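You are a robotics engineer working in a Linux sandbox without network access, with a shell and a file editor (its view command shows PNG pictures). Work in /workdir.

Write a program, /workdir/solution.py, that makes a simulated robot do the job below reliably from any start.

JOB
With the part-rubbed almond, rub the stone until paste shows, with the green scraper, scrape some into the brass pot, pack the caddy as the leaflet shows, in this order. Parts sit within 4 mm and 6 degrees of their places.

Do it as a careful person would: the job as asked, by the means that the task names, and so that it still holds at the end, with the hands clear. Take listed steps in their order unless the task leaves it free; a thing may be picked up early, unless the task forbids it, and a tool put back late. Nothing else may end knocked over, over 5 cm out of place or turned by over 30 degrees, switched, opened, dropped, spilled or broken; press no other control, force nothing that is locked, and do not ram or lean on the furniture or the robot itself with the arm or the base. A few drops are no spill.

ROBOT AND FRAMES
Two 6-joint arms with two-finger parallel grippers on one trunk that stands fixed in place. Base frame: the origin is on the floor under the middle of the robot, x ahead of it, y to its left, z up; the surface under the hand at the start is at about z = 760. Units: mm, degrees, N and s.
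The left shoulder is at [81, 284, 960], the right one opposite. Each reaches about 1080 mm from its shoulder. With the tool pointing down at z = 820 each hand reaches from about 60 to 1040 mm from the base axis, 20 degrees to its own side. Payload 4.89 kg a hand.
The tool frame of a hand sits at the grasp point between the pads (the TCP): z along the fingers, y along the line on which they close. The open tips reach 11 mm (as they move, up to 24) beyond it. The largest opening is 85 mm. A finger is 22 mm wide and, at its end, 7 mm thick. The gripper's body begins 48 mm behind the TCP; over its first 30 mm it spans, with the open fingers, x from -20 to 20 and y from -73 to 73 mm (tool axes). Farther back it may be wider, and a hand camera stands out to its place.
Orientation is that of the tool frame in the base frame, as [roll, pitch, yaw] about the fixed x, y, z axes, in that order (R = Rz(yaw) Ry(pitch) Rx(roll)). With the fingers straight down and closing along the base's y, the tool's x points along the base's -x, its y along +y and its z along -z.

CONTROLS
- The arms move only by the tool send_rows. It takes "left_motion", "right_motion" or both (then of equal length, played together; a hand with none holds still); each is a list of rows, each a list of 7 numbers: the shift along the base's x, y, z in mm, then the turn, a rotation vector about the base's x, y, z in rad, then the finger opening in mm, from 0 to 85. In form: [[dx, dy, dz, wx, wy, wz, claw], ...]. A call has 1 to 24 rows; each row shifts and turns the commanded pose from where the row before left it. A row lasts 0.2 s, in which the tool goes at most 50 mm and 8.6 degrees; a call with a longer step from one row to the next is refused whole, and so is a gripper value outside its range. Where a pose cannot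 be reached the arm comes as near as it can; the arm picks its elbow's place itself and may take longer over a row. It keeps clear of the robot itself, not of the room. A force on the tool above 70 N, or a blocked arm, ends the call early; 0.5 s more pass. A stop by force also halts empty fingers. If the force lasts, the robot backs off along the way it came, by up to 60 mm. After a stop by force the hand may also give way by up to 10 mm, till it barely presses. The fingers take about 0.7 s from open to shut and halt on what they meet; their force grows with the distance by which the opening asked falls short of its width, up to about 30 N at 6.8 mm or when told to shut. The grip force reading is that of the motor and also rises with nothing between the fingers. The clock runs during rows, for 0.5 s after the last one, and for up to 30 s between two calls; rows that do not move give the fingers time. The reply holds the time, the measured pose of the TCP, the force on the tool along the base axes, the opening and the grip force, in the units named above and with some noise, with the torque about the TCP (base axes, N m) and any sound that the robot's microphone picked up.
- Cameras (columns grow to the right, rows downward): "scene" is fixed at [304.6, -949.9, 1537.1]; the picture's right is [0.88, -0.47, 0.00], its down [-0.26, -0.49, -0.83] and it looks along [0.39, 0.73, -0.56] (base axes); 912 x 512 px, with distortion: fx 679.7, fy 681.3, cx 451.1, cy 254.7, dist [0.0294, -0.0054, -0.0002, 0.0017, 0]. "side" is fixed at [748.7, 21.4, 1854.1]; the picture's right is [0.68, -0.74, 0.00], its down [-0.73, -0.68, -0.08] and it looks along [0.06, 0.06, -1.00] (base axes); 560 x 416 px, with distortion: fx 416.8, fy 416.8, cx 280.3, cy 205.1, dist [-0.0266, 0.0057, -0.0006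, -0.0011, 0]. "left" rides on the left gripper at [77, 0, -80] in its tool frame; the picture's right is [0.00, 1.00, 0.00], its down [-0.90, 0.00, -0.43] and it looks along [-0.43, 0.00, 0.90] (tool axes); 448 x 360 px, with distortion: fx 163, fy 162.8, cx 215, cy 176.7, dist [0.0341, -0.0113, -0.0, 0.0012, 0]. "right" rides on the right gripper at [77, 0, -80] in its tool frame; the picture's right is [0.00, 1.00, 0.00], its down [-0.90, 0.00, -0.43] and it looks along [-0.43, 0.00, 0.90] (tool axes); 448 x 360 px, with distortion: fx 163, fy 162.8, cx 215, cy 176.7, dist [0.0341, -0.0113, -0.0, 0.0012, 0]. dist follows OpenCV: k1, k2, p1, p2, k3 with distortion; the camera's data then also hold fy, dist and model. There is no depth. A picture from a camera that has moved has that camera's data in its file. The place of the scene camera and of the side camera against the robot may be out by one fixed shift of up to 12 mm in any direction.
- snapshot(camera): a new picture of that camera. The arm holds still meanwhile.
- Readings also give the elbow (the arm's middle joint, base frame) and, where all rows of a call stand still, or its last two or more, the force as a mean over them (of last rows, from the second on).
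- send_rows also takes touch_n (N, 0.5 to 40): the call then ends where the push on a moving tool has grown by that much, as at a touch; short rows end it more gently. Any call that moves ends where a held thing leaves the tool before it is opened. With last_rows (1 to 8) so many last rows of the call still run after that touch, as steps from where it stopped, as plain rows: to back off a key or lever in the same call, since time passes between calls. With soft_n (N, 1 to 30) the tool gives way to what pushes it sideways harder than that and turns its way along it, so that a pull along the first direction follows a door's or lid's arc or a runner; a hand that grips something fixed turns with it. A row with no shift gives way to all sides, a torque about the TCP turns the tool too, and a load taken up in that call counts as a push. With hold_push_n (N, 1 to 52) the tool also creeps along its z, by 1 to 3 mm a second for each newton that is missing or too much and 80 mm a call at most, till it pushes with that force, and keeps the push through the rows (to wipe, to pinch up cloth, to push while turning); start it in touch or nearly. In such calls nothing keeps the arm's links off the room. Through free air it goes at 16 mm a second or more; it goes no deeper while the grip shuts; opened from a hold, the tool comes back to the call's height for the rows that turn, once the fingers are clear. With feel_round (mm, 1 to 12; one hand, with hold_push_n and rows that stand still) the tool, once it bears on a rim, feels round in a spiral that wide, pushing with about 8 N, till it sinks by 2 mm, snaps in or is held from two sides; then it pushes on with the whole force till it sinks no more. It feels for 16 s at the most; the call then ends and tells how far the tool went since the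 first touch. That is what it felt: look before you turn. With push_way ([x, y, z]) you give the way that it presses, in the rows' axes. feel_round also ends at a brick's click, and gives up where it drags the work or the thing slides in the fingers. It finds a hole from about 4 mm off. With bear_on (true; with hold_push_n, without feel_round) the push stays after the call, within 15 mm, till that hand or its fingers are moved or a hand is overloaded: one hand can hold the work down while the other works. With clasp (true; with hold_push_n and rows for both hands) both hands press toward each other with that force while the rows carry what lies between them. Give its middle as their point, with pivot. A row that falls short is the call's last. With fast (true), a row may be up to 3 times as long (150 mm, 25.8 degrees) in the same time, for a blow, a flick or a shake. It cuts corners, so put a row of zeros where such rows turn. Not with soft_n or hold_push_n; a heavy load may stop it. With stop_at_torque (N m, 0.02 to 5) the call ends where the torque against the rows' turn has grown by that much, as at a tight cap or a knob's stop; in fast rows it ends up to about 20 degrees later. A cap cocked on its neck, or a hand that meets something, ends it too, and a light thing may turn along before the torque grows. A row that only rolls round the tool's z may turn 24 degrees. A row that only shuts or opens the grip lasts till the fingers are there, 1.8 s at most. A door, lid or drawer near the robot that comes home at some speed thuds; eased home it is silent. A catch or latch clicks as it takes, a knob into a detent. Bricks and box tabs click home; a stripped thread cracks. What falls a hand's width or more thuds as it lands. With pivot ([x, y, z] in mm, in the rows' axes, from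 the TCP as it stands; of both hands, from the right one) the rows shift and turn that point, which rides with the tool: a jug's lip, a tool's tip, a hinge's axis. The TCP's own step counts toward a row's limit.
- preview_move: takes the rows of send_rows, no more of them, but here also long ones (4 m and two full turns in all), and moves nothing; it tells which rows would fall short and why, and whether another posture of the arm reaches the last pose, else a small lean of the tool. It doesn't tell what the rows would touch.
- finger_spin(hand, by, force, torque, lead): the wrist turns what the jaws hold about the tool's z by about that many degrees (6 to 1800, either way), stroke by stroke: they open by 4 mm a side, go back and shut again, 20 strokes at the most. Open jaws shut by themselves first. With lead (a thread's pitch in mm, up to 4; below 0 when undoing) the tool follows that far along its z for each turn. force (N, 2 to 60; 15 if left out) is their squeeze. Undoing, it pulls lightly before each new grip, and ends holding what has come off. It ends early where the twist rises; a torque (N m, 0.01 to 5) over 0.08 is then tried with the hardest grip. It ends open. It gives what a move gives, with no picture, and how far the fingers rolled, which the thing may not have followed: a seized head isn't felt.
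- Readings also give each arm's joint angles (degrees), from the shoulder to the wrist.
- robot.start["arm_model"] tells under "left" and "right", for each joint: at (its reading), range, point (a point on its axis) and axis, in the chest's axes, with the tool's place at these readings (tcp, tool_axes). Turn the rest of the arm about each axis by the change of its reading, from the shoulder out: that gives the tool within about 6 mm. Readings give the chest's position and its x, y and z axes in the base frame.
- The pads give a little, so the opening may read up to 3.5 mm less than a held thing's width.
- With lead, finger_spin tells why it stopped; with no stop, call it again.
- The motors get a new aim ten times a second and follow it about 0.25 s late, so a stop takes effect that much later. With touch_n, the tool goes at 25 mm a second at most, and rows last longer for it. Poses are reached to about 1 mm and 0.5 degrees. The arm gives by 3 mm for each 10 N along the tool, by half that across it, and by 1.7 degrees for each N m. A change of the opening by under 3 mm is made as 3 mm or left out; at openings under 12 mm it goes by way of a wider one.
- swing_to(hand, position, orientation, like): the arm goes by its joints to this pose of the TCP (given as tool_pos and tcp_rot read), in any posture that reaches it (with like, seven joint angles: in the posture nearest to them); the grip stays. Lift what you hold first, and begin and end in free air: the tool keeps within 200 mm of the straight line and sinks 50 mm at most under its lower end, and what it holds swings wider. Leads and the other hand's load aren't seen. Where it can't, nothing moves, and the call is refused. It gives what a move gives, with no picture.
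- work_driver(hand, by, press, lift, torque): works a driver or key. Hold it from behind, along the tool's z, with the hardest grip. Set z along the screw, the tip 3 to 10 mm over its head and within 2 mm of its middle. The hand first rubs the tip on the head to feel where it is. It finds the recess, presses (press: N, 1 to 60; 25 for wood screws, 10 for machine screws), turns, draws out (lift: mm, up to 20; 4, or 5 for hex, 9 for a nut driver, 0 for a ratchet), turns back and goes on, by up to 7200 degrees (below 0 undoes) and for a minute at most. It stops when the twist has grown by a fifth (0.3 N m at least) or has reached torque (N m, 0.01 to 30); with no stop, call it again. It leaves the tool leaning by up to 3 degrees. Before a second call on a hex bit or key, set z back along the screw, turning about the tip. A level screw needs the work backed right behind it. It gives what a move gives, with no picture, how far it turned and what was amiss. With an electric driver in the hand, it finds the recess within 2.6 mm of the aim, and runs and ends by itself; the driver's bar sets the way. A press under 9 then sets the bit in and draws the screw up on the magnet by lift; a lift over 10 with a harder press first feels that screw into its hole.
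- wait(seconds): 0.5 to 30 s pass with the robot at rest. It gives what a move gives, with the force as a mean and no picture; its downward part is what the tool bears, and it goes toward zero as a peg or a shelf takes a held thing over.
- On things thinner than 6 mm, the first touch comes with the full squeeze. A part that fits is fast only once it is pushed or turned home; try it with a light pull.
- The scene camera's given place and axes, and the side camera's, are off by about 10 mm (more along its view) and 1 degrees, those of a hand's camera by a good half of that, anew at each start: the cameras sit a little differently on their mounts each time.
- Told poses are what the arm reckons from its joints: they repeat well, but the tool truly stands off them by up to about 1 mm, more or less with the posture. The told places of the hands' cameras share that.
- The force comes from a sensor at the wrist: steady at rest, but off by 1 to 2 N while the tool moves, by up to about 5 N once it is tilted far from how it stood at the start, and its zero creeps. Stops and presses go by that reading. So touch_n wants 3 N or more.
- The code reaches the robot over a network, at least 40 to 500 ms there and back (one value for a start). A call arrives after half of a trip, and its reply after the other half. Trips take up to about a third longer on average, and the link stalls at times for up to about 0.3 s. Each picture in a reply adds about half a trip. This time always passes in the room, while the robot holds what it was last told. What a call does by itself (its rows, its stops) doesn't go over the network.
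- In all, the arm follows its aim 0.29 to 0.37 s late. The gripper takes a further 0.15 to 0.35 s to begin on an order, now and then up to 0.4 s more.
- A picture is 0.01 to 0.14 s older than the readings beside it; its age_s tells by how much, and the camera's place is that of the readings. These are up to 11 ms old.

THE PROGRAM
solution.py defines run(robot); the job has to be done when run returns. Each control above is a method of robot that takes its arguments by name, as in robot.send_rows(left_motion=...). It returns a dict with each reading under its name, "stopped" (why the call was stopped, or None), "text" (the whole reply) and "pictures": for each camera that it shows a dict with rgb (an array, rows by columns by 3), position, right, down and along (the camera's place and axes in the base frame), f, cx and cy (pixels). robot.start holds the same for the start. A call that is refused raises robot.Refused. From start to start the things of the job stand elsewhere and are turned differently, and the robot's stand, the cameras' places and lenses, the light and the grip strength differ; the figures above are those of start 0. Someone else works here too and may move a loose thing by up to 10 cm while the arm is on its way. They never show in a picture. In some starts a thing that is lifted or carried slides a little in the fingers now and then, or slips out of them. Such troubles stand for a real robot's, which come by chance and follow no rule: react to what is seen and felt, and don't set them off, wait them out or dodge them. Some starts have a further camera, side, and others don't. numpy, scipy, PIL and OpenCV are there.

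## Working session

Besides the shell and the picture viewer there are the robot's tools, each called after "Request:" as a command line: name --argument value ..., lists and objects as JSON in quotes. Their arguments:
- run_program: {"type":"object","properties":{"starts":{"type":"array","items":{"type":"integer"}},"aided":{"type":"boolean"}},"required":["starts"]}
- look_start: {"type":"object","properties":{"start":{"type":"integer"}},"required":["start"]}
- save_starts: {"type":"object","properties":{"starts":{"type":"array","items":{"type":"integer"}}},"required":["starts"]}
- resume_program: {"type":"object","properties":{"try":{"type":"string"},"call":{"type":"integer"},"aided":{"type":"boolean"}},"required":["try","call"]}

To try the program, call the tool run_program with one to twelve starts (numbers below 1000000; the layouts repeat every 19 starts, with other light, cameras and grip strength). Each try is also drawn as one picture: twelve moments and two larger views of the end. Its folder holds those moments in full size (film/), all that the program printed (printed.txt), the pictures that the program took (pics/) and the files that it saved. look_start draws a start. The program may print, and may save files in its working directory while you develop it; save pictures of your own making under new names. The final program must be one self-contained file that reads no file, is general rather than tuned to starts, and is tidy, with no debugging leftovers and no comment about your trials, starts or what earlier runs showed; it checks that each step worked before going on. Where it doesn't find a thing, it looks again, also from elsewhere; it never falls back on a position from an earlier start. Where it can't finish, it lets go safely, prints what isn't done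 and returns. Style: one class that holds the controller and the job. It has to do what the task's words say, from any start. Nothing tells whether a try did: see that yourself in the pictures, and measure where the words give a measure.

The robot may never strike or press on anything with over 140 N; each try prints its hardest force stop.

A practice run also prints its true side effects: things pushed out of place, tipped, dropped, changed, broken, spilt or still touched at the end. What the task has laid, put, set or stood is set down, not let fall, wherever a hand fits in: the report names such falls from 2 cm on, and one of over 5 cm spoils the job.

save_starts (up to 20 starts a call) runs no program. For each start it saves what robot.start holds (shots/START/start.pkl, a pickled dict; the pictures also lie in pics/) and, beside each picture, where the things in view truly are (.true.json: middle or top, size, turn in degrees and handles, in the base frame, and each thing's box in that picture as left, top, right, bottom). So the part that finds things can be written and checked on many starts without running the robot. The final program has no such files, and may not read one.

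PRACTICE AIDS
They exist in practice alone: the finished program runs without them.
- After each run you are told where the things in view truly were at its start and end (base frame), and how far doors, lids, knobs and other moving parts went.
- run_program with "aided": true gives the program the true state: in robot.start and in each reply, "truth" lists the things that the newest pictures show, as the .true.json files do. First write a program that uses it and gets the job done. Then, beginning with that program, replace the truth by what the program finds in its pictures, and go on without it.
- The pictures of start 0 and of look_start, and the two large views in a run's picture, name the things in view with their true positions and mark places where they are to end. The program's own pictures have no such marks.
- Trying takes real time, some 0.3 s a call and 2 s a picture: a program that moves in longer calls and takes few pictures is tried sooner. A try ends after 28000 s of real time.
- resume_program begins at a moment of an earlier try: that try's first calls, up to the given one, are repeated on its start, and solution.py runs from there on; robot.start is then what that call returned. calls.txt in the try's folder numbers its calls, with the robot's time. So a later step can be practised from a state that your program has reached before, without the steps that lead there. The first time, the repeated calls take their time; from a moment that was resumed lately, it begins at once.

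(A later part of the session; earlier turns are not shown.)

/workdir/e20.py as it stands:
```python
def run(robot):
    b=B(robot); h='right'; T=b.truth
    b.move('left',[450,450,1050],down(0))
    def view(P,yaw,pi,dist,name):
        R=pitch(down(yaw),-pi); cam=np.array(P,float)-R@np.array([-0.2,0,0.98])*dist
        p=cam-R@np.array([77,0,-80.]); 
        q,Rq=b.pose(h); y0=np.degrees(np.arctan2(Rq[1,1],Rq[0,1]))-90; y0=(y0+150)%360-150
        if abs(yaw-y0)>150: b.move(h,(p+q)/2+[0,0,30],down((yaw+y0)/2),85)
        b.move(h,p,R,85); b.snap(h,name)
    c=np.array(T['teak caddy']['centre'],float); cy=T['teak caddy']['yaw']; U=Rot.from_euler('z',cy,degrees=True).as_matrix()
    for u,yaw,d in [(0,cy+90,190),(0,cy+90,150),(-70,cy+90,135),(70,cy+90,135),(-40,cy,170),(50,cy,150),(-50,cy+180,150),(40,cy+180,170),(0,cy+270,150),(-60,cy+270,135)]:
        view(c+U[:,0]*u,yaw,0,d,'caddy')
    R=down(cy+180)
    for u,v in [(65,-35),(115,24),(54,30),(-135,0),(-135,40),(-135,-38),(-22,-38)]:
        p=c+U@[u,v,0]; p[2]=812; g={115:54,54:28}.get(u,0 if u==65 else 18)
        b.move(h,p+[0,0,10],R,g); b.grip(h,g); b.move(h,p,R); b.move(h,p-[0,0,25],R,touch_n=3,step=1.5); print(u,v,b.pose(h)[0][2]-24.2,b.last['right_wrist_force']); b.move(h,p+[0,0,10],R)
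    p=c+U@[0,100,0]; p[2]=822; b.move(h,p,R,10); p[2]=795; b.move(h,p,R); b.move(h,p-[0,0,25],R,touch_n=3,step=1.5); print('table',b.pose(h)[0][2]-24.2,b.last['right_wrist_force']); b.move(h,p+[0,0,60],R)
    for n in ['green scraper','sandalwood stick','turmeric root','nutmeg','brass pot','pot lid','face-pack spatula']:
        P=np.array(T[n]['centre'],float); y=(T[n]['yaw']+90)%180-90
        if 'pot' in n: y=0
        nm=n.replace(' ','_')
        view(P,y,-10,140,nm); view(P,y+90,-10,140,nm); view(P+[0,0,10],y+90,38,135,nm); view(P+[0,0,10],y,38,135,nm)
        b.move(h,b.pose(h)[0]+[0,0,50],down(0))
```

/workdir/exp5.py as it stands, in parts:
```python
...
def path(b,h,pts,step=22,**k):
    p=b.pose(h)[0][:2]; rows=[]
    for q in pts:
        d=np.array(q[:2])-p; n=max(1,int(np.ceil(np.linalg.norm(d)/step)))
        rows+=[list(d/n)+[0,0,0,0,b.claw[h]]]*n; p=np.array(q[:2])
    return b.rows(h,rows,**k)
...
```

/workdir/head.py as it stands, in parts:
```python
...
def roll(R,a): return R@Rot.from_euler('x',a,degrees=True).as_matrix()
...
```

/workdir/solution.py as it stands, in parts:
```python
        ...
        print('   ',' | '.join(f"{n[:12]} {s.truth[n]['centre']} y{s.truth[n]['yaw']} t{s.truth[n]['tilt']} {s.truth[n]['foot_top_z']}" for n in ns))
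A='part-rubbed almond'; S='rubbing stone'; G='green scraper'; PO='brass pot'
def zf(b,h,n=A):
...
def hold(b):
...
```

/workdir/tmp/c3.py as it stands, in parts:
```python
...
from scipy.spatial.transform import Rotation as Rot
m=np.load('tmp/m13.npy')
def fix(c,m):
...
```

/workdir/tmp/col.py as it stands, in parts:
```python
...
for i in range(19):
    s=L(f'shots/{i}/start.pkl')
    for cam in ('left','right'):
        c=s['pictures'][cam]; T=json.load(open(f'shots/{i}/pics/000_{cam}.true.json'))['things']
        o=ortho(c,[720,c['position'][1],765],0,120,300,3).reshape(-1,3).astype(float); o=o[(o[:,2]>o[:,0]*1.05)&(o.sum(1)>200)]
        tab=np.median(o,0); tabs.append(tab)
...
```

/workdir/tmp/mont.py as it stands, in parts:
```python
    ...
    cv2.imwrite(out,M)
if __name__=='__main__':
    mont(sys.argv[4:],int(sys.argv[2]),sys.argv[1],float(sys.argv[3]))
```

```bash
mkdir -p /workdir/src; cd /workdir/src; cat > a_base.py <<'E'
"""Rubs the almond to paste on the stone, scrapes paste into the pot and packs the caddy.

Poses are 4 x 4 matrices in the base frame; lengths are in mm, angles in degrees.
A thing's own frame lies in the middle of its underside, with x along its length.
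"""
from types import SimpleNamespace

import cv2
import numpy as np
from scipy import ndimage
from scipy.optimize import least_squares
from scipy.spatial.transform import Rotation

TABLE_Z, BOARD_Z, STONE_Z, POT_FLOOR_Z = 760.0, 770.0, 775.2, 764.0
SIDE = {"left": 1, "right": -1}
OTHER = {"left": "right", "right": "left"}
CAMERA = np.array([77.0, 0.0, -80.0])


# ------------------------------------------------------------------ geometry

def turn(axis, angle):
    return Rotation.from_euler(axis, angle, degrees=True).as_matrix()


def frame(axes, origin):
    pose = np.eye(4)
    pose[:3, :3], pose[:3, 3] = axes, origin
    return pose


def level(xy, z, yaw=0.0):
    return frame(turn("z", yaw), [xy[0], xy[1], z])


def moved(pose, shift):
    return frame(pose[:3, :3], pose[:3, 3] + shift)


def raised(pose, height):
    return moved(pose, [0.0, 0.0, height])


def apply(pose, points):
    return np.asarray(points, float) @ pose[:3, :3].T + pose[:3, 3]


def way(angle):
    return np.array([np.cos(np.radians(angle)), np.sin(np.radians(angle)), 0.0])


def bearing(vector):
    return np.degrees(np.arctan2(vector[1], vector[0]))


def wrap(angle, period=360.0):
    return (angle + period / 2) % period - period / 2


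def apart(a, b):
    """Horizontal distance between two poses."""
    return np.linalg.norm(a[:2, 3] - b[:2, 3])


# ------------------------------------------------------------------ arm and hand

def tool_pose(point, heading, lean=0.0, at=(0.0, 0.0, 0.0)):
    """The pose that puts the tool's point `at` on `point`. The camera faces along `heading`,
    and the fingers point down and by `lean` toward `heading`."""
    axes = turn("z", heading) @ np.diag([-1.0, 1.0, -1.0]) @ turn("y", -lean)
    return frame(axes, np.asarray(point, float) - axes @ at)


def heading_and_tilt(pose):
    axis = np.cross([0.0, 0.0, -1.0], pose[:3, 2])
    tilt = axis / max(np.linalg.norm(axis), 1e-9) * np.arctan2(np.linalg.norm(axis), -pose[2, 2])
    return bearing(-Rotation.from_rotvec(-tilt).apply(pose[:3, 0].copy())), tilt


def tip_length(gap):
    """How far the fingertips reach beyond the TCP at this opening."""
    return np.sqrt(57.5 ** 2 - (gap / 2 - 5.5) ** 2) - 33.2


def shoulder(hand):
    return np.array([60.0, 420.0 * SIDE[hand], 960.0])


def outward(hand, point):
    return bearing(np.asarray(point)[:2] - shoulder(hand)[:2])


def arm_plane(hand, pose):
    """Bearing of the arm's upright plane, the direction of the wrist link and its inner end."""
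    wrist = pose[:3, 3] - 242.0 * pose[:3, 2] - shoulder(hand)
    plane = bearing(wrist) + SIDE[hand] * np.degrees(np.arcsin(127.0 / max(np.hypot(*wrist[:2]), 127.0)))
    link = np.cross(pose[:3, 2], way(plane + 90))
    link /= np.linalg.norm(link)
    return plane, link, wrist - 100.0 * link + 127.0 * SIDE[hand] * way(plane + 90)


def reaches(hand, *poses):
    for pose in poses:
        _, link, inner = arm_plane(hand, pose)
        if not 280 < np.linalg.norm(inner) < 809 or link @ pose[:3, 0] > np.cos(np.radians(14)):
            return False
    return True


def hand_balls(pose, gap):
    """Centres and radii of balls that cover a hand, its camera and its wrist."""
    balls = [(x, side * (gap / 2 + y), z, r) for side in (-1, 1)
             for x, y, z, r in ((-6, 4, 19, 6), (6, 4, 19, 6), (0, 6, 0, 13), (0, 16, -28, 19))]
    balls += [(0, -32, -60, 27), (0, 32, -60, 27), (0, 0, -100, 42), (0, 0, -150, 42), (0, 0, -200, 45),
              (0, 0, -245, 60), (77, 0, -88, 30)]
    balls = np.array(balls, float)
    return apply(pose, balls[:, :3]), balls[:, 3]


def clearance(one, other):
    gaps = np.linalg.norm(one[0][:, None] - other[0][None], axis=2) - one[1][:, None] - other[1][None]
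    return gaps.min()


# ------------------------------------------------------------------ the things

def prism(stations, bottom, top):
    """Corners of an upright prism; stations are (x, half width)."""
    return np.array([(x, side * y, z) for x, y in stations for side in (-1, 1) for z in (bottom, top)], float)


def disc(radius, bottom, top):
    return np.array([radius * way(a) + [0, 0, z] for a in range(0, 360, 8) for z in (bottom, top)])


def spindle(stations, middle, squash=1.0, boxy=1.0):
    """Points on a rounded body along x; stations are (x, half width)."""
    ring = np.array([way(a)[:2] for a in range(0, 360, 15)])
    ring = np.sign(ring) * np.abs(ring) ** boxy
    return np.array([(x, r * c, max(middle + squash * r * s, 0.0)) for x, r in stations for c, s in ring])


def oval(length, width, taper=0.0):
    angles = np.radians(np.arange(0, 181, 12))
    return list(zip(length / 2 * np.cos(angles), width / 2 * np.sin(angles) * (1 - taper * np.cos(angles))))


def kind(hue, solids, period, **more):
    """hue: log(R/G) and log(G/B) against the table's; period: the turn after which it looks the same."""
    points = np.vstack(solids)
    return SimpleNamespace(hue=np.array(hue), solids=solids, period=period, height=points[:, 2].max(),
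                           radius=np.hypot(points[:, 0], points[:, 1]).max(), **more)


# width: between the pads; hold: where along its length it is gripped; tips: the fingertips' height on it;
# slot: its place in the caddy's frame; wall: how far it sinks into that place. In the leaflet's order.
PARTS = {
    "pot": kind((0.36, 1.2), [disc(26, 0, 25.5)], 0,
                width=52, hold=0, tips=12.5, slot=(108, 12, 10), wall=9),
    "lid": kind((0.31, 1.05), [disc(26.4, 4.5, 6), disc(7, 6, 26)], 0,
                width=14, hold=0, tips=14, slot=(108, 12, 32), wall=5),
    "nutmeg": kind((0.39, 0.43), [spindle(oval(25.5, 19.5), 8, 0.93)], 180,
                   width=19.5, hold=0, tips=3.8, slot=(40, 28, 10), wall=4),
    "turmeric": kind((0.42, 1.15), [spindle([(-27, 1.5), (-25, 4.6), (-17, 6.8), (14, 6.7), (22, 5.2), (27, 1.8)],
                                            6.5)], 180,
                     width=14, hold=0, tips=1.8, slot=(4, -37, 10), wall=6),
    "sandalwood": kind((0.32, 0.62), [spindle([(-42.7, 6.6), (-38, 8), (-24, 9.1), (24, 9.1), (38, 8), (42.7, 6.6)],
                                              8.5, 0.93, 0.5)], 180,
                       width=18.5, hold=0, tips=2, slot=(-96, -37, 10), wall=6),
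    "scraper": kind((-0.78, 0.62), [prism([(-60, 6.9), (12, 6.9)], 0, 13.7),
                                    prism([(12, 7), (28, 10), (60, 10)], 0, 1.5)], 360,
                    width=14, hold=-8, tips=1.8, slot=(-78, 2, 10), wall=6),
    "spatula": kind((0.5, 0.0), [prism([(-63, 5.3), (22, 5.3)], 0, 7.5),
                                 prism([(22, 5.3), (39, 11.5), (57, 11.5), (61, 9.5), (63, 5.5)], 0, 2)], 360,
                    width=11, hold=-8, tips=1.5, slot=(-75, 41, 10), wall=6),
}
ALMOND = kind((0.62, 0.8), [spindle(oval(24, 11.6, 0.15), 0.8, 1.03)], 360)
CADDY = kind((0.44, 0.55), [prism([(-149.3, 59.4), (149.3, 59.4)], 0, 10)], 180)
# The caddy's lettering: middle of the ink, length, and the part that covers it.
LABELS = [((-77.1, 40.8), 56, "spatula"), ((-78.1, 2.0), 56, "scraper"), ((-97.6, -37.7), 47, "sandalwood"),
          ((4.2, -37.4), 53, "turmeric"), ((40.1, 1.9), 43, None), ((107.9, -25.9), 36, None)]
TABLE_HUE = np.zeros(2)


# ------------------------------------------------------------------ pictures

def hue_of(rgb):
    log = np.log(np.maximum(rgb, 0) + 0.025)
    return np.stack([log[..., 0] - log[..., 1], log[..., 1] - log[..., 2]], axis=-1)


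def make_view(picture, mount):
    """A picture scaled so that the table is (1, 1, 1), with its camera's data."""
    rgb = np.asarray(picture["rgb"], np.float32)
    told = frame(np.transpose([picture[k] for k in ("right", "down", "along")]), picture["position"])
    lens = np.array([[picture["f"], 0, picture["cx"]], [0, picture.get("fy", picture["f"]), picture["cy"]], [0, 0, 1]])
    view = SimpleNamespace(rgb=rgb, told=told, pose=remount(told, mount), lens=lens,
                           dist=np.array(picture.get("dist", np.zeros(5)), float))
    colours = sample(view, grid(level((780, np.clip(told[1, 3], -300, 300)), TABLE_Z), 240, 300, 6)).reshape(-1, 3)
    colours = colours[colours.min(axis=1) > 50]
    hues, middle, table = hue_of(colours / 160), np.array([-0.1, -0.15]), np.array([155.0, 172.0, 200.0])
    for window in (0.16, 0.12, 0.1):
        near = np.linalg.norm(hues - middle, axis=1) < window
        if near.sum() > 20:
            middle, table = np.median(hues[near], axis=0), np.median(colours[near], axis=0)
    view.rgb = (rgb / table).astype(np.float32)
    return view


def remount(told, mount):
    return told @ frame(Rotation.from_rotvec(np.radians(mount[3:])).as_matrix(), mount[:3])


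def grid(pose, half_x, half_y, step):
    x, y = np.meshgrid(step * np.arange(-round(half_x / step), round(half_x / step) + 1),
                       step * np.arange(-round(half_y / step), round(half_y / step) + 1))
    return apply(pose, np.dstack([x, y, np.zeros_like(x)]))


def sample(view, points):
    """The colours seen at a two-dimensional array of points; black outside the picture."""
    local = apply(np.linalg.inv(view.pose), points)
    x, y = (local[..., i] / np.maximum(local[..., 2], 1e-3) for i in (0, 1))
    k1, k2, p1, p2, k3 = view.dist
    r2 = x * x + y * y
    gain = 1 + r2 * (k1 + r2 * (k2 + r2 * k3))
    column = view.lens[0, 0] * (x * gain + 2 * p1 * x * y + p2 * (r2 + 2 * x * x)) + view.lens[0, 2]
    row = view.lens[1, 1] * (y * gain + p1 * (r2 + 2 * y * y) + 2 * p2 * x * y) + view.lens[1, 2]
    column, row = (np.where(r2 < 3.5, v, -9).astype(np.float32) for v in (column, row))
    return cv2.remap(view.rgb, column, row, cv2.INTER_LINEAR)


def along_ray(eye, points, z):
    """Where the rays from the eye through the points meet the height z."""
    return eye + (points - eye) * ((z - eye[2]) / (points[..., 2] - eye[2]))[..., None]


def likeness(rgb, hue):
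    """From 0 to 1: how well colours agree with a hue, which blur may have thinned with the table's."""
    size = np.linalg.norm(hue)
    seen = hue_of(rgb)
    along, across = seen @ hue / size, seen @ [-hue[1], hue[0]] / size
    miss = along - np.clip(along, 0.62 * size, 1.25 * size)
    return np.exp(-0.5 * ((miss / (0.12 * size)) ** 2 + (across / (0.03 + 0.07 * size)) ** 2)).astype(np.float32)


def is_table(rgb):
    return (np.linalg.norm(hue_of(rgb), axis=-1) < 0.13) & (rgb.min(axis=-1) > 0.4)


def spot(view, thing, centre, half_x, half_y, step, count=3):
    """Rough poses, best first, at which a patch of the thing's colour and shape lies round `centre`."""
    points = grid(raised(centre, 0.6 * thing.height), half_x, half_y, step)
    like = likeness(sample(view, points), thing.hue)
    rim = max(2, round(5 / step))
    half = int(thing.radius / step) + rim + 2
    yaws = np.arange(0, thing.period or 1, np.clip(round(90 * step / thing.radius), 3, 15))
    best, best_yaw = np.zeros_like(like), np.zeros_like(like)
    for yaw in yaws:
        shape = np.zeros((2 * half + 1,) * 2, np.uint8)
        for solid in thing.solids:
            corners = (solid @ turn("z", yaw).T)[:, :2] / step + half
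            cv2.fillConvexPoly(shape, cv2.convexHull(np.int32(np.round(corners * 8))), 1, shift=3)
        border = cv2.dilate(shape, cv2.getStructuringElement(cv2.MORPH_ELLIPSE, (2 * rim + 1,) * 2)) - shape
        score = cv2.filter2D(like, -1, np.float32(shape / shape.sum() - border / border.sum()),
                             borderType=cv2.BORDER_CONSTANT)
        best_yaw[score > best] = yaw
        best = np.maximum(best, score)
    found = []
    while len(found) < count and best.max() > 0.22:
        peak = np.unravel_index(best.argmax(), best.shape)
        found.append(level(points[peak], centre[2, 3], bearing(centre[:, 0]) + float(best_yaw[peak])))
        best[np.linalg.norm(points - points[peak], axis=2) < max(thing.radius, 20)] = 0
    return found


def outline(eye, thing, pose):
    """Points on the thing's silhouette, cast onto the level of its middle, and their outward normals."""
    z = pose[2, 3] + thing.height / 2
    hulls = [cv2.convexHull(np.float32(along_ray(eye, apply(pose, solid), z)[:, :2]))[:, 0] for solid in thing.solids]
    points, normals = [], []
    for hull in hulls:
        sides = np.roll(hull, -1, axis=0) - hull
        lengths = np.linalg.norm(sides, axis=1)
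        ends = np.cumsum(lengths)
        for run in np.arange(0.3, ends[-1], thing.radius / 30 + 0.7):
            i = np.searchsorted(ends, run)
            point = hull[i] + sides[i] * (1 - (ends[i] - run) / lengths[i])
            if all(other is hull or cv2.pointPolygonTest(other, tuple(map(float, point)), True) < -1.5
                   for other in hulls):
                points.append([*point, z])
                normals.append([sides[i, 1] / lengths[i], -sides[i, 0] / lengths[i], 0])
    return np.array(points), np.array(normals)


def edge_offsets(view, points, normals, hue, ground, span):
    """How far along each normal the thing's hue gives way to the ground's; NaN where it does not."""
    steps = np.arange(-span - 3, span + 3.01, 0.25)
    rgb = sample(view, points[:, None] + normals[:, None] * steps[:, None])
    share = (hue_of(rgb) - ground) @ (hue - ground) / np.sum((hue - ground) ** 2)
    clipped = ndimage.uniform_filter1d(np.clip(share, 0, 1), 7, axis=1)
    at = 12 + (clipped[:, 6:-18] - clipped[:, 18:-6]).argmax(axis=1)
    lines, window = np.arange(len(points))[:, None], at[:, None] + np.arange(-12, 13)
    share, rgb = share[lines, window], rgb[lines, window]
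    inner, outer = share[:, :6].mean(axis=1), share[:, -6:].mean(axis=1)
    filled = np.clip((share - outer[:, None]) / np.maximum(inner - outer, 0.1)[:, None], 0.15, 0.85)
    offsets = steps[at] + 0.25 * ((filled - 0.5) / 0.7).sum(axis=1)
    clear = (inner - outer > 0.45) & (inner > 0.55) & (rgb[:, -6:].max(axis=2).min(axis=1) > 0.22)
    clear &= np.linalg.norm(hue_of(rgb[:, -4:].mean(axis=1)) - ground, axis=1) < 0.1 + 0.12 * np.linalg.norm(hue)
    return np.where(clear, offsets, np.nan)


def fit(view, thing, pose, ground=TABLE_HUE, spans=(6, 3, 2), slide_only=False):
    """Refines a pose on the silhouette. Gives the pose, the share of the outline that agrees with it,
    and by how much the silhouette is larger than it should be."""
    for span in spans:
        points, normals = outline(view.pose[:3, 3], thing, pose)
        offsets = edge_offsets(view, points, normals, thing.hue, ground, span)
        seen = np.isfinite(offsets)
        if seen.sum() < 8:
            return pose, 0.0, 0.0
        arms, normals, offsets = points[seen] - pose[:3, 3], normals[seen], offsets[seen]
        axes = turn("z", bearing(pose[:, 0]))
        slopes = np.c_[normals @ axes[:, :2], np.cross(arms, normals)[:, 2] / thing.radius, np.ones(len(arms))]
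        stiffness = np.diag([0.02, 0.02, 0.02 if thing.period else 1e6, 0.02])
        weights = np.ones(len(arms))
        for scale in (2.0, 1.5, 1.0, 0.7, 0.5, 0.5):
            weighted = slopes.T * weights
            change = np.linalg.solve(weighted @ slopes + stiffness, weighted @ offsets)
            misses = offsets - slopes @ change
            weights = 1 / (1 + (misses / scale) ** 2)
        pose = frame(turn("z", np.degrees(change[2] / thing.radius)) @ pose[:3, :3],
                     pose[:3, 3] + axes[:, :2] @ change[:2])
    return pose, np.sum(np.abs(misses) < 1.0) / len(seen), change[3]


def measure(view, thing, centre, half, ground=TABLE_HUE, least=0.55):
    """The pose of the thing within `half` of `centre` in a near picture, or None."""
    best, most = None, least
    for rough in spot(view, thing, centre, half + thing.radius, half + thing.radius, 1 if thing.radius < 20 else 2):
        for flip in (0, 180) if thing.period == 360 else (0,):
            pose, agrees, larger = fit(view, thing, rough @ level((0, 0), 0, flip), ground)
            if agrees > most and -1.3 < larger < 1.1:
                best, most = pose, agrees
    return best


def find_labels(view, caddy, covered=(), margin=3.5):
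    """The caddy's labels that are wholly in view: their number and their direction in the camera's frame."""
    found = []
    for number, (middle, length, cover) in enumerate(LABELS):
        place, whole = caddy @ level(middle, BOARD_Z - TABLE_Z), cover not in covered
        for extra in (margin, margin, margin, 3.5, 3.5):
            points = grid(place, length / 2 + extra, 4.5 + extra, 0.5)
            rgb = sample(view, points) + 0.01
            wood = (rgb[..., 0] > 1.28 * rgb[..., 2]) & (rgb[..., 0] > 1.05 * rgb[..., 1])
            pale = rgb[..., 2] / rgb[..., 0]
            ink = np.clip(pale - np.percentile(pale, 30) - 0.025, 0, None) * wood
            whole = whole and ink.mean() > 0.01
            if whole:
                place = frame(place[:3, :3], np.tensordot(ink, points, 2) / ink.sum())
        if whole and wood.mean() > 0.99 and ink.mean() > 0.03:
            found.append((number, apply(np.linalg.inv(view.pose), place[:3, 3])))
    return found


def label_misses(camera, labels, caddy):
    """Weighted misses of seen labels from their places; along a word its middle is less sure."""
    misses = []
    for number, ray in labels:
        seen = apply(np.linalg.inv(caddy), along_ray(camera[:3, 3], apply(camera, ray), BOARD_Z))
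        misses += list((seen[:2] - LABELS[number][0]) / [1.5 if LABELS[number][2] == "turmeric" else 0.6, 0.25])
    return misses


def find_caddy(view, centre, half_x, half_y, covered=()):
    """The caddy's pose from its outline, turned so that its lettering fits; None if it is not in view."""
    for rough in spot(view, CADDY, centre, half_x, half_y, 5):
        pose, agrees, _ = fit(view, CADDY, rough, spans=(12, 8, 8))
        ink = []
        for turned in (pose, pose @ level((0, 0), 0, 180)):
            patches = [sample(view, grid(turned @ level(middle, 10), length / 2, 7, 1)) + 0.01
                       for middle, length, cover in LABELS if cover not in covered]
            pale = np.concatenate([(rgb[..., 2] / rgb[..., 0]).ravel() for rgb in patches])
            ink.append((np.mean(np.clip(pale - 0.38, 0, 0.2) * (pale < 0.72)), turned))
        if agrees > 0.15 and max(ink[0][0], ink[1][0]) > 0.012:
            return max(ink, key=lambda pair: pair[0])[1]
    return None


def stone_like(rgb):
    hue = hue_of(rgb)
    return (hue[..., 1] > 0.11) & (hue[..., 0] > -0.08) & (rgb[..., 1] > 0.42)


def find_stone(view, centre, half_x, half_y):
    """The middle of the pale stone with its olive patch in the dark plate, or None."""
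    step = 3
    points = grid(level(centre[:2, 3], STONE_Z), half_x, half_y, step)
    rgb = sample(view, points)
    hue = hue_of(rgb)
    olive = (hue[..., 1] > 0.32) & (hue[..., 1] < 0.8) & (np.abs(hue[..., 0] - 0.13) < 0.09)
    dark = (rgb[..., 1] > 0) & (rgb[..., 1] < 0.55) & (np.linalg.norm(hue, axis=2) < 0.35)
    radius = np.linalg.norm(grid(np.eye(4), 90, 90, step), axis=2)
    shares = [cv2.filter2D(np.float32(mask), -1, np.float32(zone / zone.sum()), borderType=cv2.BORDER_CONSTANT)
              for mask, zone in ((stone_like(rgb) | olive, radius < 54), (dark, (radius > 66) & (radius < 82)),
                                 (olive, radius < 54))]
    score = shares[0] * shares[1] * np.clip(shares[2] / 0.12, 0, 1)
    if score.max() < 0.3:
        return None
    middle = points[np.unravel_index(score.argmax(), score.shape)]
    solid = ndimage.binary_opening(ndimage.binary_fill_holes(stone_like(rgb) | olive), iterations=3)
    for _ in range(3):
        middle = points[solid & (np.linalg.norm(points - middle, axis=2) < 66)].mean(axis=0)
    return level(middle, STONE_Z)
E
cd ..; cat > tmp/t1.py <<'E'
import sys,json,glob,pickle,time; sys.path.insert(0,'src')
from a_base import *
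np.set_printoptions(precision=1,suppress=True,linewidth=200)
NM={'pot':'brass pot','lid':'pot lid','nutmeg':'nutmeg','turmeric':'turmeric root','sandalwood':'sandalwood stick','scraper':'green scraper','spatula':'face-pack spatula'}
def err(p,t,per=360): return 'None' if p is None else '%.1f,%.1f,%.1f'%(*(p[:2,3]-t['centre'][:2]),wrap(bearing(p[:,0])-t['yaw'],per or 1e-9))
if __name__=='__main__':
  m=np.load('tmp/m13.npy')
  for f in sorted(glob.glob('runs/039_start13/v*.pkl')):
    c=pickle.load(open(f,'rb')); v=make_view(c,m); tr=c['truth']; T={t['name']:t for t in (tr['things'] if isinstance(tr,dict) else tr)}
    t0=time.time()
    if 'caddy' in f:
        p=find_caddy(v,level((650,-150),760),250,250); print(f[-14:],err(p,T['teak caddy']),len(find_labels(v,p)) if p is not None else '',round(time.time()-t0,2)); continue
    n=[k for k in NM if NM[k].replace(' ','_') in f][0]; t=T[NM[n]]; k=PARTS[n]
    p=measure(v,k,level(t['centre'],760),100); dt=time.time()-t0
    p0=level(t['centre'],760,t['yaw']); _,ag,gr=fit(v,k,p0)
    print(n,err(p,t,k.period),'%.2f %.2f'%(ag,gr),np.round(np.median(hue_of(sample(v,grid(raised(p0,k.height*.7),k.radius*.7,3,1))).reshape(-1,2),0)*100),round(dt,2))
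E
python3 tmp/t1.py; cat > tmp/t2.py <<'E'
from t1 import *
for i in range(19):
    s=pickle.load(open(f'shots/{i}/start.pkl','rb')); T={}
    for cam in ('side','right','left','scene'):
        for t in json.load(open(f'shots/{i}/pics/000_{cam}.true.json'))['things']: T[t['name']]=t
    for cam in ('left','right','scene'):
        v=make_view(s['pictures'][cam],np.zeros(6)); A=level((760,-80),760)
        o=f"{i} {cam[:2]} cad {err(find_caddy(v,A,340,660),T['teak caddy'])} st {err(find_stone(v,A,340,660),T['rubbing stone'],0)} "
        for n,k in PARTS.items():
            d=[np.linalg.norm(p[:2,3]-T[NM[n]]['centre'][:2])<45 for p in spot(v,k,A,280,600,2.5)]
            o+=f' {n[:3]}{d.index(True) if any(d) else "-"}'
        print(o)
E
time python3 tmp/t2.py
```

```text
v001_caddy.pkl -1.0,-0.1,0.1 6 0.08
v002_caddy.pkl -0.6,0.7,0.1 6 0.06
v003_caddy.pkl 10.7,26.6,0.1 5 0.06
v004_caddy.pkl -0.7,0.0,0.2 4 0.06
v005_caddy.pkl -8.3,-18.8,0.1 6 0.07
v006_caddy.pkl -18.6,-43.7,0.1 2 0.06
v007_caddy.pkl 42.8,100.7,179.9 2 0.06
v008_caddy.pkl 7.0,16.0,-0.0 5 0.07
v009_caddy.pkl 0.6,0.1,0.1 6 0.06
v010_caddy.pkl 0.3,-0.5,0.2 5 0.06
scraper 0.1,0.3,0.2 0.95 -0.04 [-77.  64.] 0.16
scraper 0.3,0.3,0.4 0.95 0.02 [-74.  63.] 0.17
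scraper -0.1,0.4,-0.2 0.73 -1.13 [-73.  61.] 0.17
scraper -2.1,1.0,0.0 0.88 -0.19 [-79.  66.] 0.19
sandalwood -0.5,0.4,-0.4 0.93 0.18 [31. 58.] 0.06
sandalwood -0.0,0.3,-0.3 0.95 0.18 [32. 58.] 0.06
sandalwood -0.3,-0.5,-0.5 0.79 0.32 [31. 59.] 0.06
sandalwood -1.9,0.4,-0.6 0.93 0.09 [35. 60.] 0.06
turmeric 0.5,-0.3,-0.1 1.00 -0.23 [38. 95.] 0.03
turmeric 0.7,-0.3,-0.2 0.99 -0.19 [39. 96.] 0.03
turmeric 1.0,-1.4,-0.0 0.94 -0.46 [38. 94.] 0.03
turmeric -0.0,-0.0,-0.2 1.00 -0.16 [ 41. 100.] 0.03
nutmeg -0.4,-0.3,-1.1 1.00 -0.32 [35. 43.] 0.11
nutmeg -0.6,-0.4,-0.8 1.00 -0.39 [36. 43.] 0.11
nutmeg None 1.00 -0.20 [34. 44.] 0.1
nutmeg -0.0,0.1,0.0 1.00 -0.03 [35. 44.] 0.11
pot 0.6,-0.3,-0.0 1.00 -0.20 [ 39. 113.] 0.01
pot 0.6,-0.1,-0.0 0.91 -0.57 [ 32. 102.] 0.01
pot None 0.40 -1.54 [ 51. 165.] 0.01
pot None 0.53 -1.41 [ 56. 182.] 0.01
lid -0.2,0.6,-0.0 0.96 -0.02 [ 32. 107.] 0.01
lid 0.3,0.5,-0.0 0.99 -0.01 [ 33. 104.] 0.01
lid 0.3,1.1,0.0 0.75 -0.13 [ 32. 102.] 0.01
lid 1.1,0.4,0.0 0.91 -0.10 [ 32. 101.] 0.01
spatula -0.2,0.2,-0.1 0.95 0.24 [53. -1.] 0.19
spatula -0.5,0.0,-0.1 0.95 0.22 [49. -0.] 0.19
spatula 0.6,0.4,-0.1 0.82 -1.21 [49. -0.] 0.2
spatula -0.1,-0.0,-0.2 0.95 0.14 [55.  1.] 0.2
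0 le cad None st None  pot- lid0 nut1 tur- san0 scr0 spa-
0 ri cad -4.0,-1.8,0.3 st None  pot1 lid0 nut0 tur0 san0 scr0 spa0
0 sc cad -19.1,18.5,1.5 st -21.6,17.0,-0.0  pot1 lid0 nut0 tur0 san0 scr0 spa0
1 le cad -9.1,10.6,0.1 st None  pot0 lid- nut0 tur2 san0 scr0 spa-
1 ri cad None st -9.5,8.2,-0.0  pot1 lid0 nut0 tur0 san0 scr0 spa0
1 sc cad 17.8,45.6,-0.6 st 20.2,49.3,-0.0  pot1 lid0 nut- tur- san- scr- spa0
2 le cad 3.7,2.5,1.1 st 2.1,-4.0,-0.0  pot0 lid- nut0 tur1 san0 scr0 spa-
2 ri cad -2.3,2.1,1.0 st -19.4,10.5,-0.0  pot1 lid0 nut- tur0 san0 scr0 spa0
2 sc cad -9.5,20.8,1.1 st -13.7,23.1,-0.0  pot1 lid0 nut0 tur0 san0 scr0 spa0
3 le cad -6.8,-9.9,-0.5 st None  pot0 lid- nut0 tur0 san0 scr0 spa-
3 ri cad 6.7,-6.6,-0.3 st 16.0,-7.5,-0.0  pot1 lid0 nut0 tur0 san0 scr0 spa0
3 sc cad -17.6,21.3,0.2 st -5.9,30.5,-0.0  pot1 lid0 nut- tur- san0 scr0 spa0
4 le cad -3.3,-4.5,-1.0 st -8.2,-10.7,-0.0  pot0 lid- nut0 tur1 san0 scr0 spa-
4 ri cad -10.7,-1.8,-0.3 st None  pot1 lid0 nut- tur- san- scr0 spa0
4 sc cad 17.3,26.1,-0.8 st 20.7,29.7,-0.0  pot1 lid0 nut0 tur0 san0 scr0 spa0
5 le cad 5.9,2.2,0.0 st None  pot1 lid0 nut0 tur- san0 scr0 spa-
5 ri cad 1.3,-1.2,0.7 st None  pot1 lid0 nut- tur- san0 scr0 spa0
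5 sc cad -11.3,23.1,0.8 st -2.2,33.9,-0.0  pot1 lid0 nut0 tur0 san0 scr0 spa0
6 le cad -2.5,-3.2,-0.1 st -18.3,-2.1,-0.0  pot0 lid- nut0 tur1 san0 scr0 spa-
6 ri cad 9.1,4.1,-0.4 st 24.9,-24.6,-0.0  pot1 lid0 nut- tur- san0 scr0 spa0
6 sc cad 1.1,-15.0,0.1 st -6.4,-14.1,-0.0  pot1 lid0 nut0 tur0 san0 scr0 spa0
7 le cad 1.2,-11.2,1.4 st None  pot1 lid0 nut0 tur1 san0 scr0 spa-
7 ri cad -12.1,4.2,0.1 st -12.7,5.8,-0.0  pot1 lid0 nut0 tur0 san0 scr0 spa0
7 sc cad -16.2,-12.3,-0.5 st -18.5,-13.2,-0.0  pot1 lid0 nut0 tur0 san0 scr0 spa0
8 le cad -11.9,-4.1,-0.2 st 0.6,10.8,-0.0  pot1 lid0 nut0 tur2 san0 scr0 spa-
8 ri cad 6.1,0.8,0.7 st 28.5,-12.2,-0.0  pot1 lid0 nut- tur0 san0 scr0 spa0
8 sc cad 1.8,-15.9,0.8 st 3.0,-10.6,-0.0  pot1 lid0 nut0 tur0 san0 scr0 spa0
9 le cad 4.0,23.0,179.9 st 3.8,-17.4,-0.0  pot0 lid- nut0 tur2 san0 scr0 spa-
9 ri cad -12.1,7.0,-0.1 st -12.9,9.4,-0.0  pot2 lid0 nut0 tur0 san0 scr0 spa-
9 sc cad -0.1,3.6,0.2 st 5.3,6.8,-0.0  pot1 lid0 nut0 tur0 san0 scr0 spa0
10 le cad 5.0,8.1,0.9 st -7.9,3.6,-0.0  pot1 lid0 nut1 tur- san0 scr0 spa-
10 ri cad -4.2,-1.2,-0.4 st None  pot1 lid0 nut- tur0 san0 scr0 spa0
10 sc cad -5.8,2.9,-0.2 st -0.1,0.8,-0.0  pot1 lid0 nut0 tur0 san0 scr0 spa0
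11 le cad 3.7,-4.3,-0.1 st 33.5,20.5,-0.0  pot0 lid1 nut0 tur2 san0 scr0 spa-
11 ri cad None st None  pot1 lid0 nut0 tur0 san0 scr0 spa0
11 sc cad -9.0,34.9,-0.2 st -5.0,39.9,-0.0  pot1 lid0 nut- tur- san- scr- spa0
12 le cad -0.7,3.7,-0.1 st -7.7,-1.6,-0.0  pot1 lid0 nut0 tur2 san0 scr0 spa-
12 ri cad -5.7,2.2,0.7 st 0.8,-4.6,-0.0  pot1 lid0 nut- tur0 san0 scr0 spa0
12 sc cad -4.1,-5.4,-0.1 st -2.8,-5.3,-0.0  pot1 lid0 nut0 tur0 san0 scr0 spa0
13 le cad 20.2,61.8,-180.0 st -5.0,9.5,-0.0  pot- lid- nut0 tur0 san0 scr0 spa-
13 ri cad -7.4,2.5,0.5 st None  pot1 lid0 nut- tur- san0 scr0 spa0
13 sc cad -7.8,12.2,-0.3 st -7.8,13.9,-0.0  pot1 lid0 nut0 tur0 san0 scr0 spa0
14 le cad -5.2,7.0,-0.2 st -9.0,10.1,-0.0  pot0 lid- nut1 tur1 san0 scr0 spa-
14 ri cad -6.9,-0.5,-0.0 st -5.3,4.3,-0.0  pot2 lid0 nut0 tur0 san0 scr0 spa0
14 sc cad -5.1,-2.5,-1.0 st -2.1,-9.7,-0.0  pot1 lid0 nut0 tur0 san0 scr0 spa0
15 le cad 0.9,5.5,0.3 st 0.6,-12.2,-0.0  pot- lid- nut0 tur0 san0 scr0 spa-
15 ri cad -0.7,-1.8,-0.2 st 12.0,-13.3,-0.0  pot1 lid0 nut0 tur0 san0 scr0 spa0
15 sc cad 7.9,-27.8,0.0 st 9.0,-29.5,-0.0  pot1 lid0 nut0 tur0 san0 scr0 spa0
16 le cad 4.9,-1.6,0.4 st 2.3,4.1,-0.0  pot0 lid- nut0 tur1 san0 scr0 spa-
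16 ri cad -8.1,-8.4,-1.2 st 12.5,-26.0,-0.0  pot1 lid0 nut0 tur0 san0 scr0 spa0
16 sc cad 3.2,21.3,-0.2 st 10.1,26.5,-0.0  pot1 lid0 nut0 tur0 san0 scr0 spa0
17 le cad -0.2,1.6,-0.4 st -2.8,1.3,-0.0  pot0 lid- nut1 tur1 san0 scr0 spa-
17 ri cad -4.8,-6.2,-1.0 st -7.7,-4.8,-0.0  pot1 lid0 nut- tur- san0 scr0 spa0
17 sc cad 10.9,3.8,0.6 st None  pot1 lid0 nut0 tur- san- scr0 spa-
18 le cad 2.4,-1.7,-0.6 st None  pot0 lid1 nut0 tur2 san0 scr0 spa-
18 ri cad 0.6,-6.4,-0.9 st 2.3,-10.2,-0.0  pot1 lid0 nut0 tur0 san0 scr0 spa0
18 sc cad 15.5,24.5,-1.2 st 24.1,29.1,-0.0  pot1 lid0 nut- tur- san- scr0 spa0
real	1m11.952s
user	1m12.133s
sys	0m0.344s
```

```bash
cd /workdir/src; python3 - <<'E'
s=open('a_base.py').read()
s=s.replace('kind((0.39, 0.43)','kind((0.35, 0.43)').replace('kind((0.42, 1.15)','kind((0.38, 0.95)').replace('kind((0.32, 0.62)','kind((0.31, 0.58)').replace('kind((-0.78, 0.62)','kind((-0.76, 0.63)')
s=s.replace('''def fit(view, thing, pose, ground=TABLE_HUE, spans=(6, 3, 2), slide_only=False):''','''def fit(view, thing, pose, grounds=(TABLE_HUE,), spans=(6, 3, 2)):''')
s=s.replace('''        offsets = edge_offsets(view, points, normals, thing.hue, ground, span)
''','''        offsets = np.full(len(points), np.nan)
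        for ground in grounds:
            offsets = np.where(np.isnan(offsets), edge_offsets(view, points, normals, thing.hue, ground, span), offsets)
''')
s=s.replace('def measure(view, thing, centre, half, ground=TABLE_HUE, least=0.55):','def measure(view, thing, centre, half, grounds=(TABLE_HUE,), least=0.55):').replace('level((0, 0), 0, flip), ground)','level((0, 0), 0, flip), grounds)')
s=s.replace('TABLE_HUE = np.zeros(2)','TABLE_HUE, STONE_HUE = np.zeros(2), np.array([0.1, 0.4])')
s=s.replace('''def heading_and_tilt(pose):
    axis = np.cross([0.0, 0.0, -1.0], pose[:3, 2])
    tilt = axis / max(np.linalg.norm(axis), 1e-9) * np.arctan2(np.linalg.norm(axis), -pose[2, 2])
    return bearing(-Rotation.from_rotvec(-tilt).apply(pose[:3, 0].copy())), tilt


''','')
s=s.replace('''def hand_balls(''','''def heading_and_tilt(hand, pose):
    """The heading is counted so that the way between two of them never crosses the wrist's stop."""
    axis = np.cross([0.0, 0.0, -1.0], pose[:3, 2])
    tilt = axis / max(np.linalg.norm(axis), 1e-9) * np.arctan2(np.linalg.norm(axis), -pose[2, 2])
    upright = Rotation.from_rotvec(-tilt).as_matrix()
    middle = bearing(upright @ arm_plane(hand, pose)[1])
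    return middle + wrap(bearing(upright @ -pose[:3, 0]) - middle), tilt


def path_steps(hand, poses, pace):
    """Shifts and turns of at most `pace` mm and 8 degrees that lead through the poses."""
    steps = []
    for start, goal in zip(poses, poses[1:]):
        (heading0, tilt0), (heading1, tilt1) = heading_and_tilt(hand, start), heading_and_tilt(hand, goal)
        shift = goal[:3, 3] - start[:3, 3]
        angle = abs(heading1 - heading0) + np.degrees(np.linalg.norm(tilt1 - tilt0))
        count = int(max(np.linalg.norm(shift) / pace, angle / 8)) + 1
        turns = [Rotation.from_rotvec(tilt0 + (tilt1 - tilt0) * t)
                 * Rotation.from_euler("z", heading0 + (heading1 - heading0) * t, degrees=True)
                 for t in np.linspace(0, 1, count + 1)]
        steps += [np.r_[shift / count, (after * before.inv()).as_rotvec()] for before, after in zip(turns, turns[1:])]
    return steps


def hand_balls(''')
s=s.replace('''def stone_like(''','''def refine_caddy(view, caddy, covered):
    """The caddy's exact pose from its outline and lettering in a near picture, or None if it is not there."""
    edged, agrees, _ = fit(view, CADDY, caddy, spans=(8, 3, 2))
    labels = find_labels(view, edged, covered, 7)
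    if agrees < 0.2 or not labels:
        return None

    def misses(change):
        return np.r_[label_misses(view.pose, labels, edged @ level(change[:2], 0, change[2])),
                     change / [2.0, 0.6, 0.15]]

    solved = least_squares(misses, np.zeros(3), loss="soft_l1")
    return edged @ level(solved.x[:2], 0, solved.x[2]) if np.median(np.abs(solved.fun)) < 2 else None


def stone_like(''')
open('a_base.py','w').write(s)
E
cat > b_job.py <<'E'


# ------------------------------------------------------------------ the job

NEST_GAP = 8.8          # the almond wedges between fingertips this far apart
RUB_FORCE = 4.0
RUB_BOUTS = 6
RUB_SWING = 14.0
BLADE_EDGE = (60.0, 0.0, 0.0)
WORK_AREA = level((760, -80), TABLE_Z)


class Job:
    """Controller and job. A step that goes wrong raises RuntimeError and is tried again."""

    def __init__(self, robot):
        self.robot = robot
        self.readings = robot.start
        self.claw = {hand: 85.0 for hand in SIDE}
        self.mount = {hand: np.zeros(6) for hand in SIDE}
        self.held = {hand: None for hand in SIDE}       # (name, tool pose in the part's frame)
        self.steadying = None
        self.places = {}
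        self.packed = []
        self.rubbed_at = None
        self.bouts_left = RUB_BOUTS
        self.wide_views = [make_view(picture, np.zeros(6)) for picture in robot.start["pictures"].values()]

    def run(self):
        steps = [("find the caddy", self.survey), ("rub the stone", self.rub), ("scrape paste into the pot", self.fill_pot)]
        steps += [("pack the " + name, lambda name=name: self.pack(name)) for name in PARTS]
        while steps and self.attempt(*steps[0]):
            steps.pop(0)
        self.clear_hands()
        print("Not done: " + ", ".join(words for words, _ in steps) if steps else "Done.")

    def attempt(self, words, step):
        for _ in range(6):
            try:
                step()
                return True
            except (RuntimeError, self.robot.Refused) as trouble:
                print(f"Trying to {words}: {trouble}")
                self.clear_hands()
        return False

    def clear_hands(self):
        """Sets down what is held and takes both hands out of the way."""
        for hand in sorted(SIDE, key=lambda hand: self.held[hand] is not None):
            for _ in range(3):
                try:
                    if self.held[hand]:
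                        self.set_down(hand)
                    self.park(hand)
                    break
                except (RuntimeError, self.robot.Refused) as trouble:
                    print(f"Clearing the {hand} hand: {trouble}")

    # -------------------------------------------------------------- moving

    def pose(self, hand):
        return frame(turn("xyz", self.readings[hand + "_tcp_rot"]), self.readings[hand + "_tool_pos"])

    def gap(self, hand):
        return self.readings[hand + "_finger_gap"]

    def push(self, hand):
        return self.readings[hand + "_wrist_force"][2]

    def send(self, hand, steps, **options):
        """Plays the steps and tells why they were stopped, if they were."""
        for first in range(0, len(steps), 24):
            rows = [[*map(float, np.r_[step, 0, 0, 0][:6]), float(self.claw[hand])] for step in steps[first:first + 24]]
            self.readings = self.robot.send_rows(**{hand + "_motion": rows}, **options)
            stopped = self.readings["stopped"]
            if self.held[hand] and self.gap(hand) < PARTS[self.held[hand][0]].width - 6:
                name, self.held[hand] = self.held[hand][0], None
                self.places[name] = level(self.pose(hand)[:2, 3], TABLE_Z)
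                raise RuntimeError(f"the {name} slipped out of the fingers")
            if stopped:
                return stopped
        return None

    def move(self, hand, *goals, pace=45):
        goals = list(goals)
        for _ in range(3):
            stopped = self.send(hand, path_steps(hand, [self.pose(hand)] + goals, pace))
            if not stopped:
                return
            if "left the tool" not in stopped:
                break
        raise RuntimeError(stopped)

    def settle(self, hand, goal):
        """Takes out what is left of the way to a pose."""
        for _ in range(2):
            off = np.linalg.inv(goal) @ self.pose(hand)
            if apart(goal, self.pose(hand)) > 0.5 or Rotation.from_matrix(off[:3, :3]).magnitude() > 0.007:
                self.move(hand, goal)

    def feel(self, hand, goal, pace=2.0):
        """Moves slowly toward the goal and tells whether something was touched on the way."""
        return bool(self.send(hand, path_steps(hand, [self.pose(hand), goal], pace), touch_n=3))

    def grip(self, hand, opening, wait=1):
        self.claw[hand] = opening
        self.send(hand, [np.zeros(6)] * wait)

    def lowest(self, hand, pose):
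        """Height of the lowest point of the fingers and of what they hold."""
        points = np.array([[-11, 0, 24], [11, 0, 24]], float)
        if self.held[hand]:
            name, grip = self.held[hand]
            points = np.vstack([points, apply(np.linalg.inv(grip), np.vstack(PARTS[name].solids))])
        return apply(pose, points)[:, 2].min()

    def clear_height(self, hand, *poses):
        """A height that is free along the way through these poses; things are carried no higher than they must be."""
        if not self.held[hand]:
            return TABLE_Z + 70
        way_points = np.linspace(poses[0][:2, 3], poses[-1][:2, 3], 30)
        if "pot" in self.packed and np.linalg.norm(way_points - self.places["pot"][:2, 3], axis=1).min() < 110:
            return TABLE_Z + (68 if "lid" in self.packed else 46)
        return TABLE_Z + 42

    def travel(self, hand, goal, opening=None):
        """Goes up, across and down to the goal, after the other hand has made way."""
        if self.steadying != OTHER[hand]:
            self.park(OTHER[hand])
        self.cross(hand, goal, opening)

    def cross(self, hand, goal, opening=None):
        start = self.pose(hand)
        height = self.clear_height(hand, start, goal)
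        over = [raised(pose, height - self.lowest(hand, pose)) for pose in (start, goal)
                if self.lowest(hand, pose) < height - 2]
        if self.lowest(hand, start) < height - 15:
            self.move(hand, over.pop(0), pace=15)
        if opening is not None:
            self.claw[hand] = opening
        self.move(hand, *over, *over[-1:], goal, pace=30 if self.held[hand] else 45)

    def park(self, hand):
        if self.steadying == hand:
            self.steadying = None
        rest = tool_pose((470, 590 * SIDE[hand], 1000), 0)
        if apart(self.pose(hand), rest) > 30:
            self.cross(hand, rest, None if self.held[hand] else 85)

    # -------------------------------------------------------------- looking

    def snap(self, camera):
        picture = self.robot.snapshot(camera=camera)["pictures"][camera]
        return make_view(picture, self.mount.get(camera, np.zeros(6)))

    def look(self, hand, point, heading, height=175, aside=0.0):
        """A picture of a point on the table from as nearly above it as the arm allows."""
        eye = np.array([point[0], point[1], TABLE_Z + height])
        poses = [tool_pose(eye - short * way(heading + swing), heading + swing, lean, CAMERA + [0, aside, 0])
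                 for short, lean in ((18, 0), (60, 0), (100, 12), (140, 25))
                 for swing in (0, 30, -30, 60, -60, 90, -90, 120, -120, 150, -150, 180)]
        pose = next((pose for pose in poses if reaches(hand, pose)), None)
        if pose is None:
            raise RuntimeError("a thing lies out of reach")
        self.travel(hand, raised(pose, max(0, self.clear_height(hand, pose) - self.lowest(hand, pose))),
                    None if self.held[hand] else 85)
        return self.snap(hand)

    def nearer_hand(self, pose):
        busy = [hand for hand in SIDE if self.held[hand]]
        return busy[0] if busy else "left" if pose[1, 3] > 0 else "right"

    def overviews(self):
        """The wide pictures at hand, then new ones from more and more places."""
        yield from list(self.wide_views)
        self.wide_views = []
        for x, y in ((600, -250), (600, 200), (760, -150), (740, 350), (480, -550), (450, 450), (720, -600), (450, -50)):
            hand = self.nearer_hand(level((x, y), TABLE_Z))
            pose = tool_pose((x, y, TABLE_Z + 320), 0, 20 if x > 700 else 5, CAMERA)
            if reaches(hand, pose):
                self.park(OTHER[hand])
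                self.travel(hand, pose, None if self.held[hand] else 85)
                self.wide_views.append(self.snap(hand))
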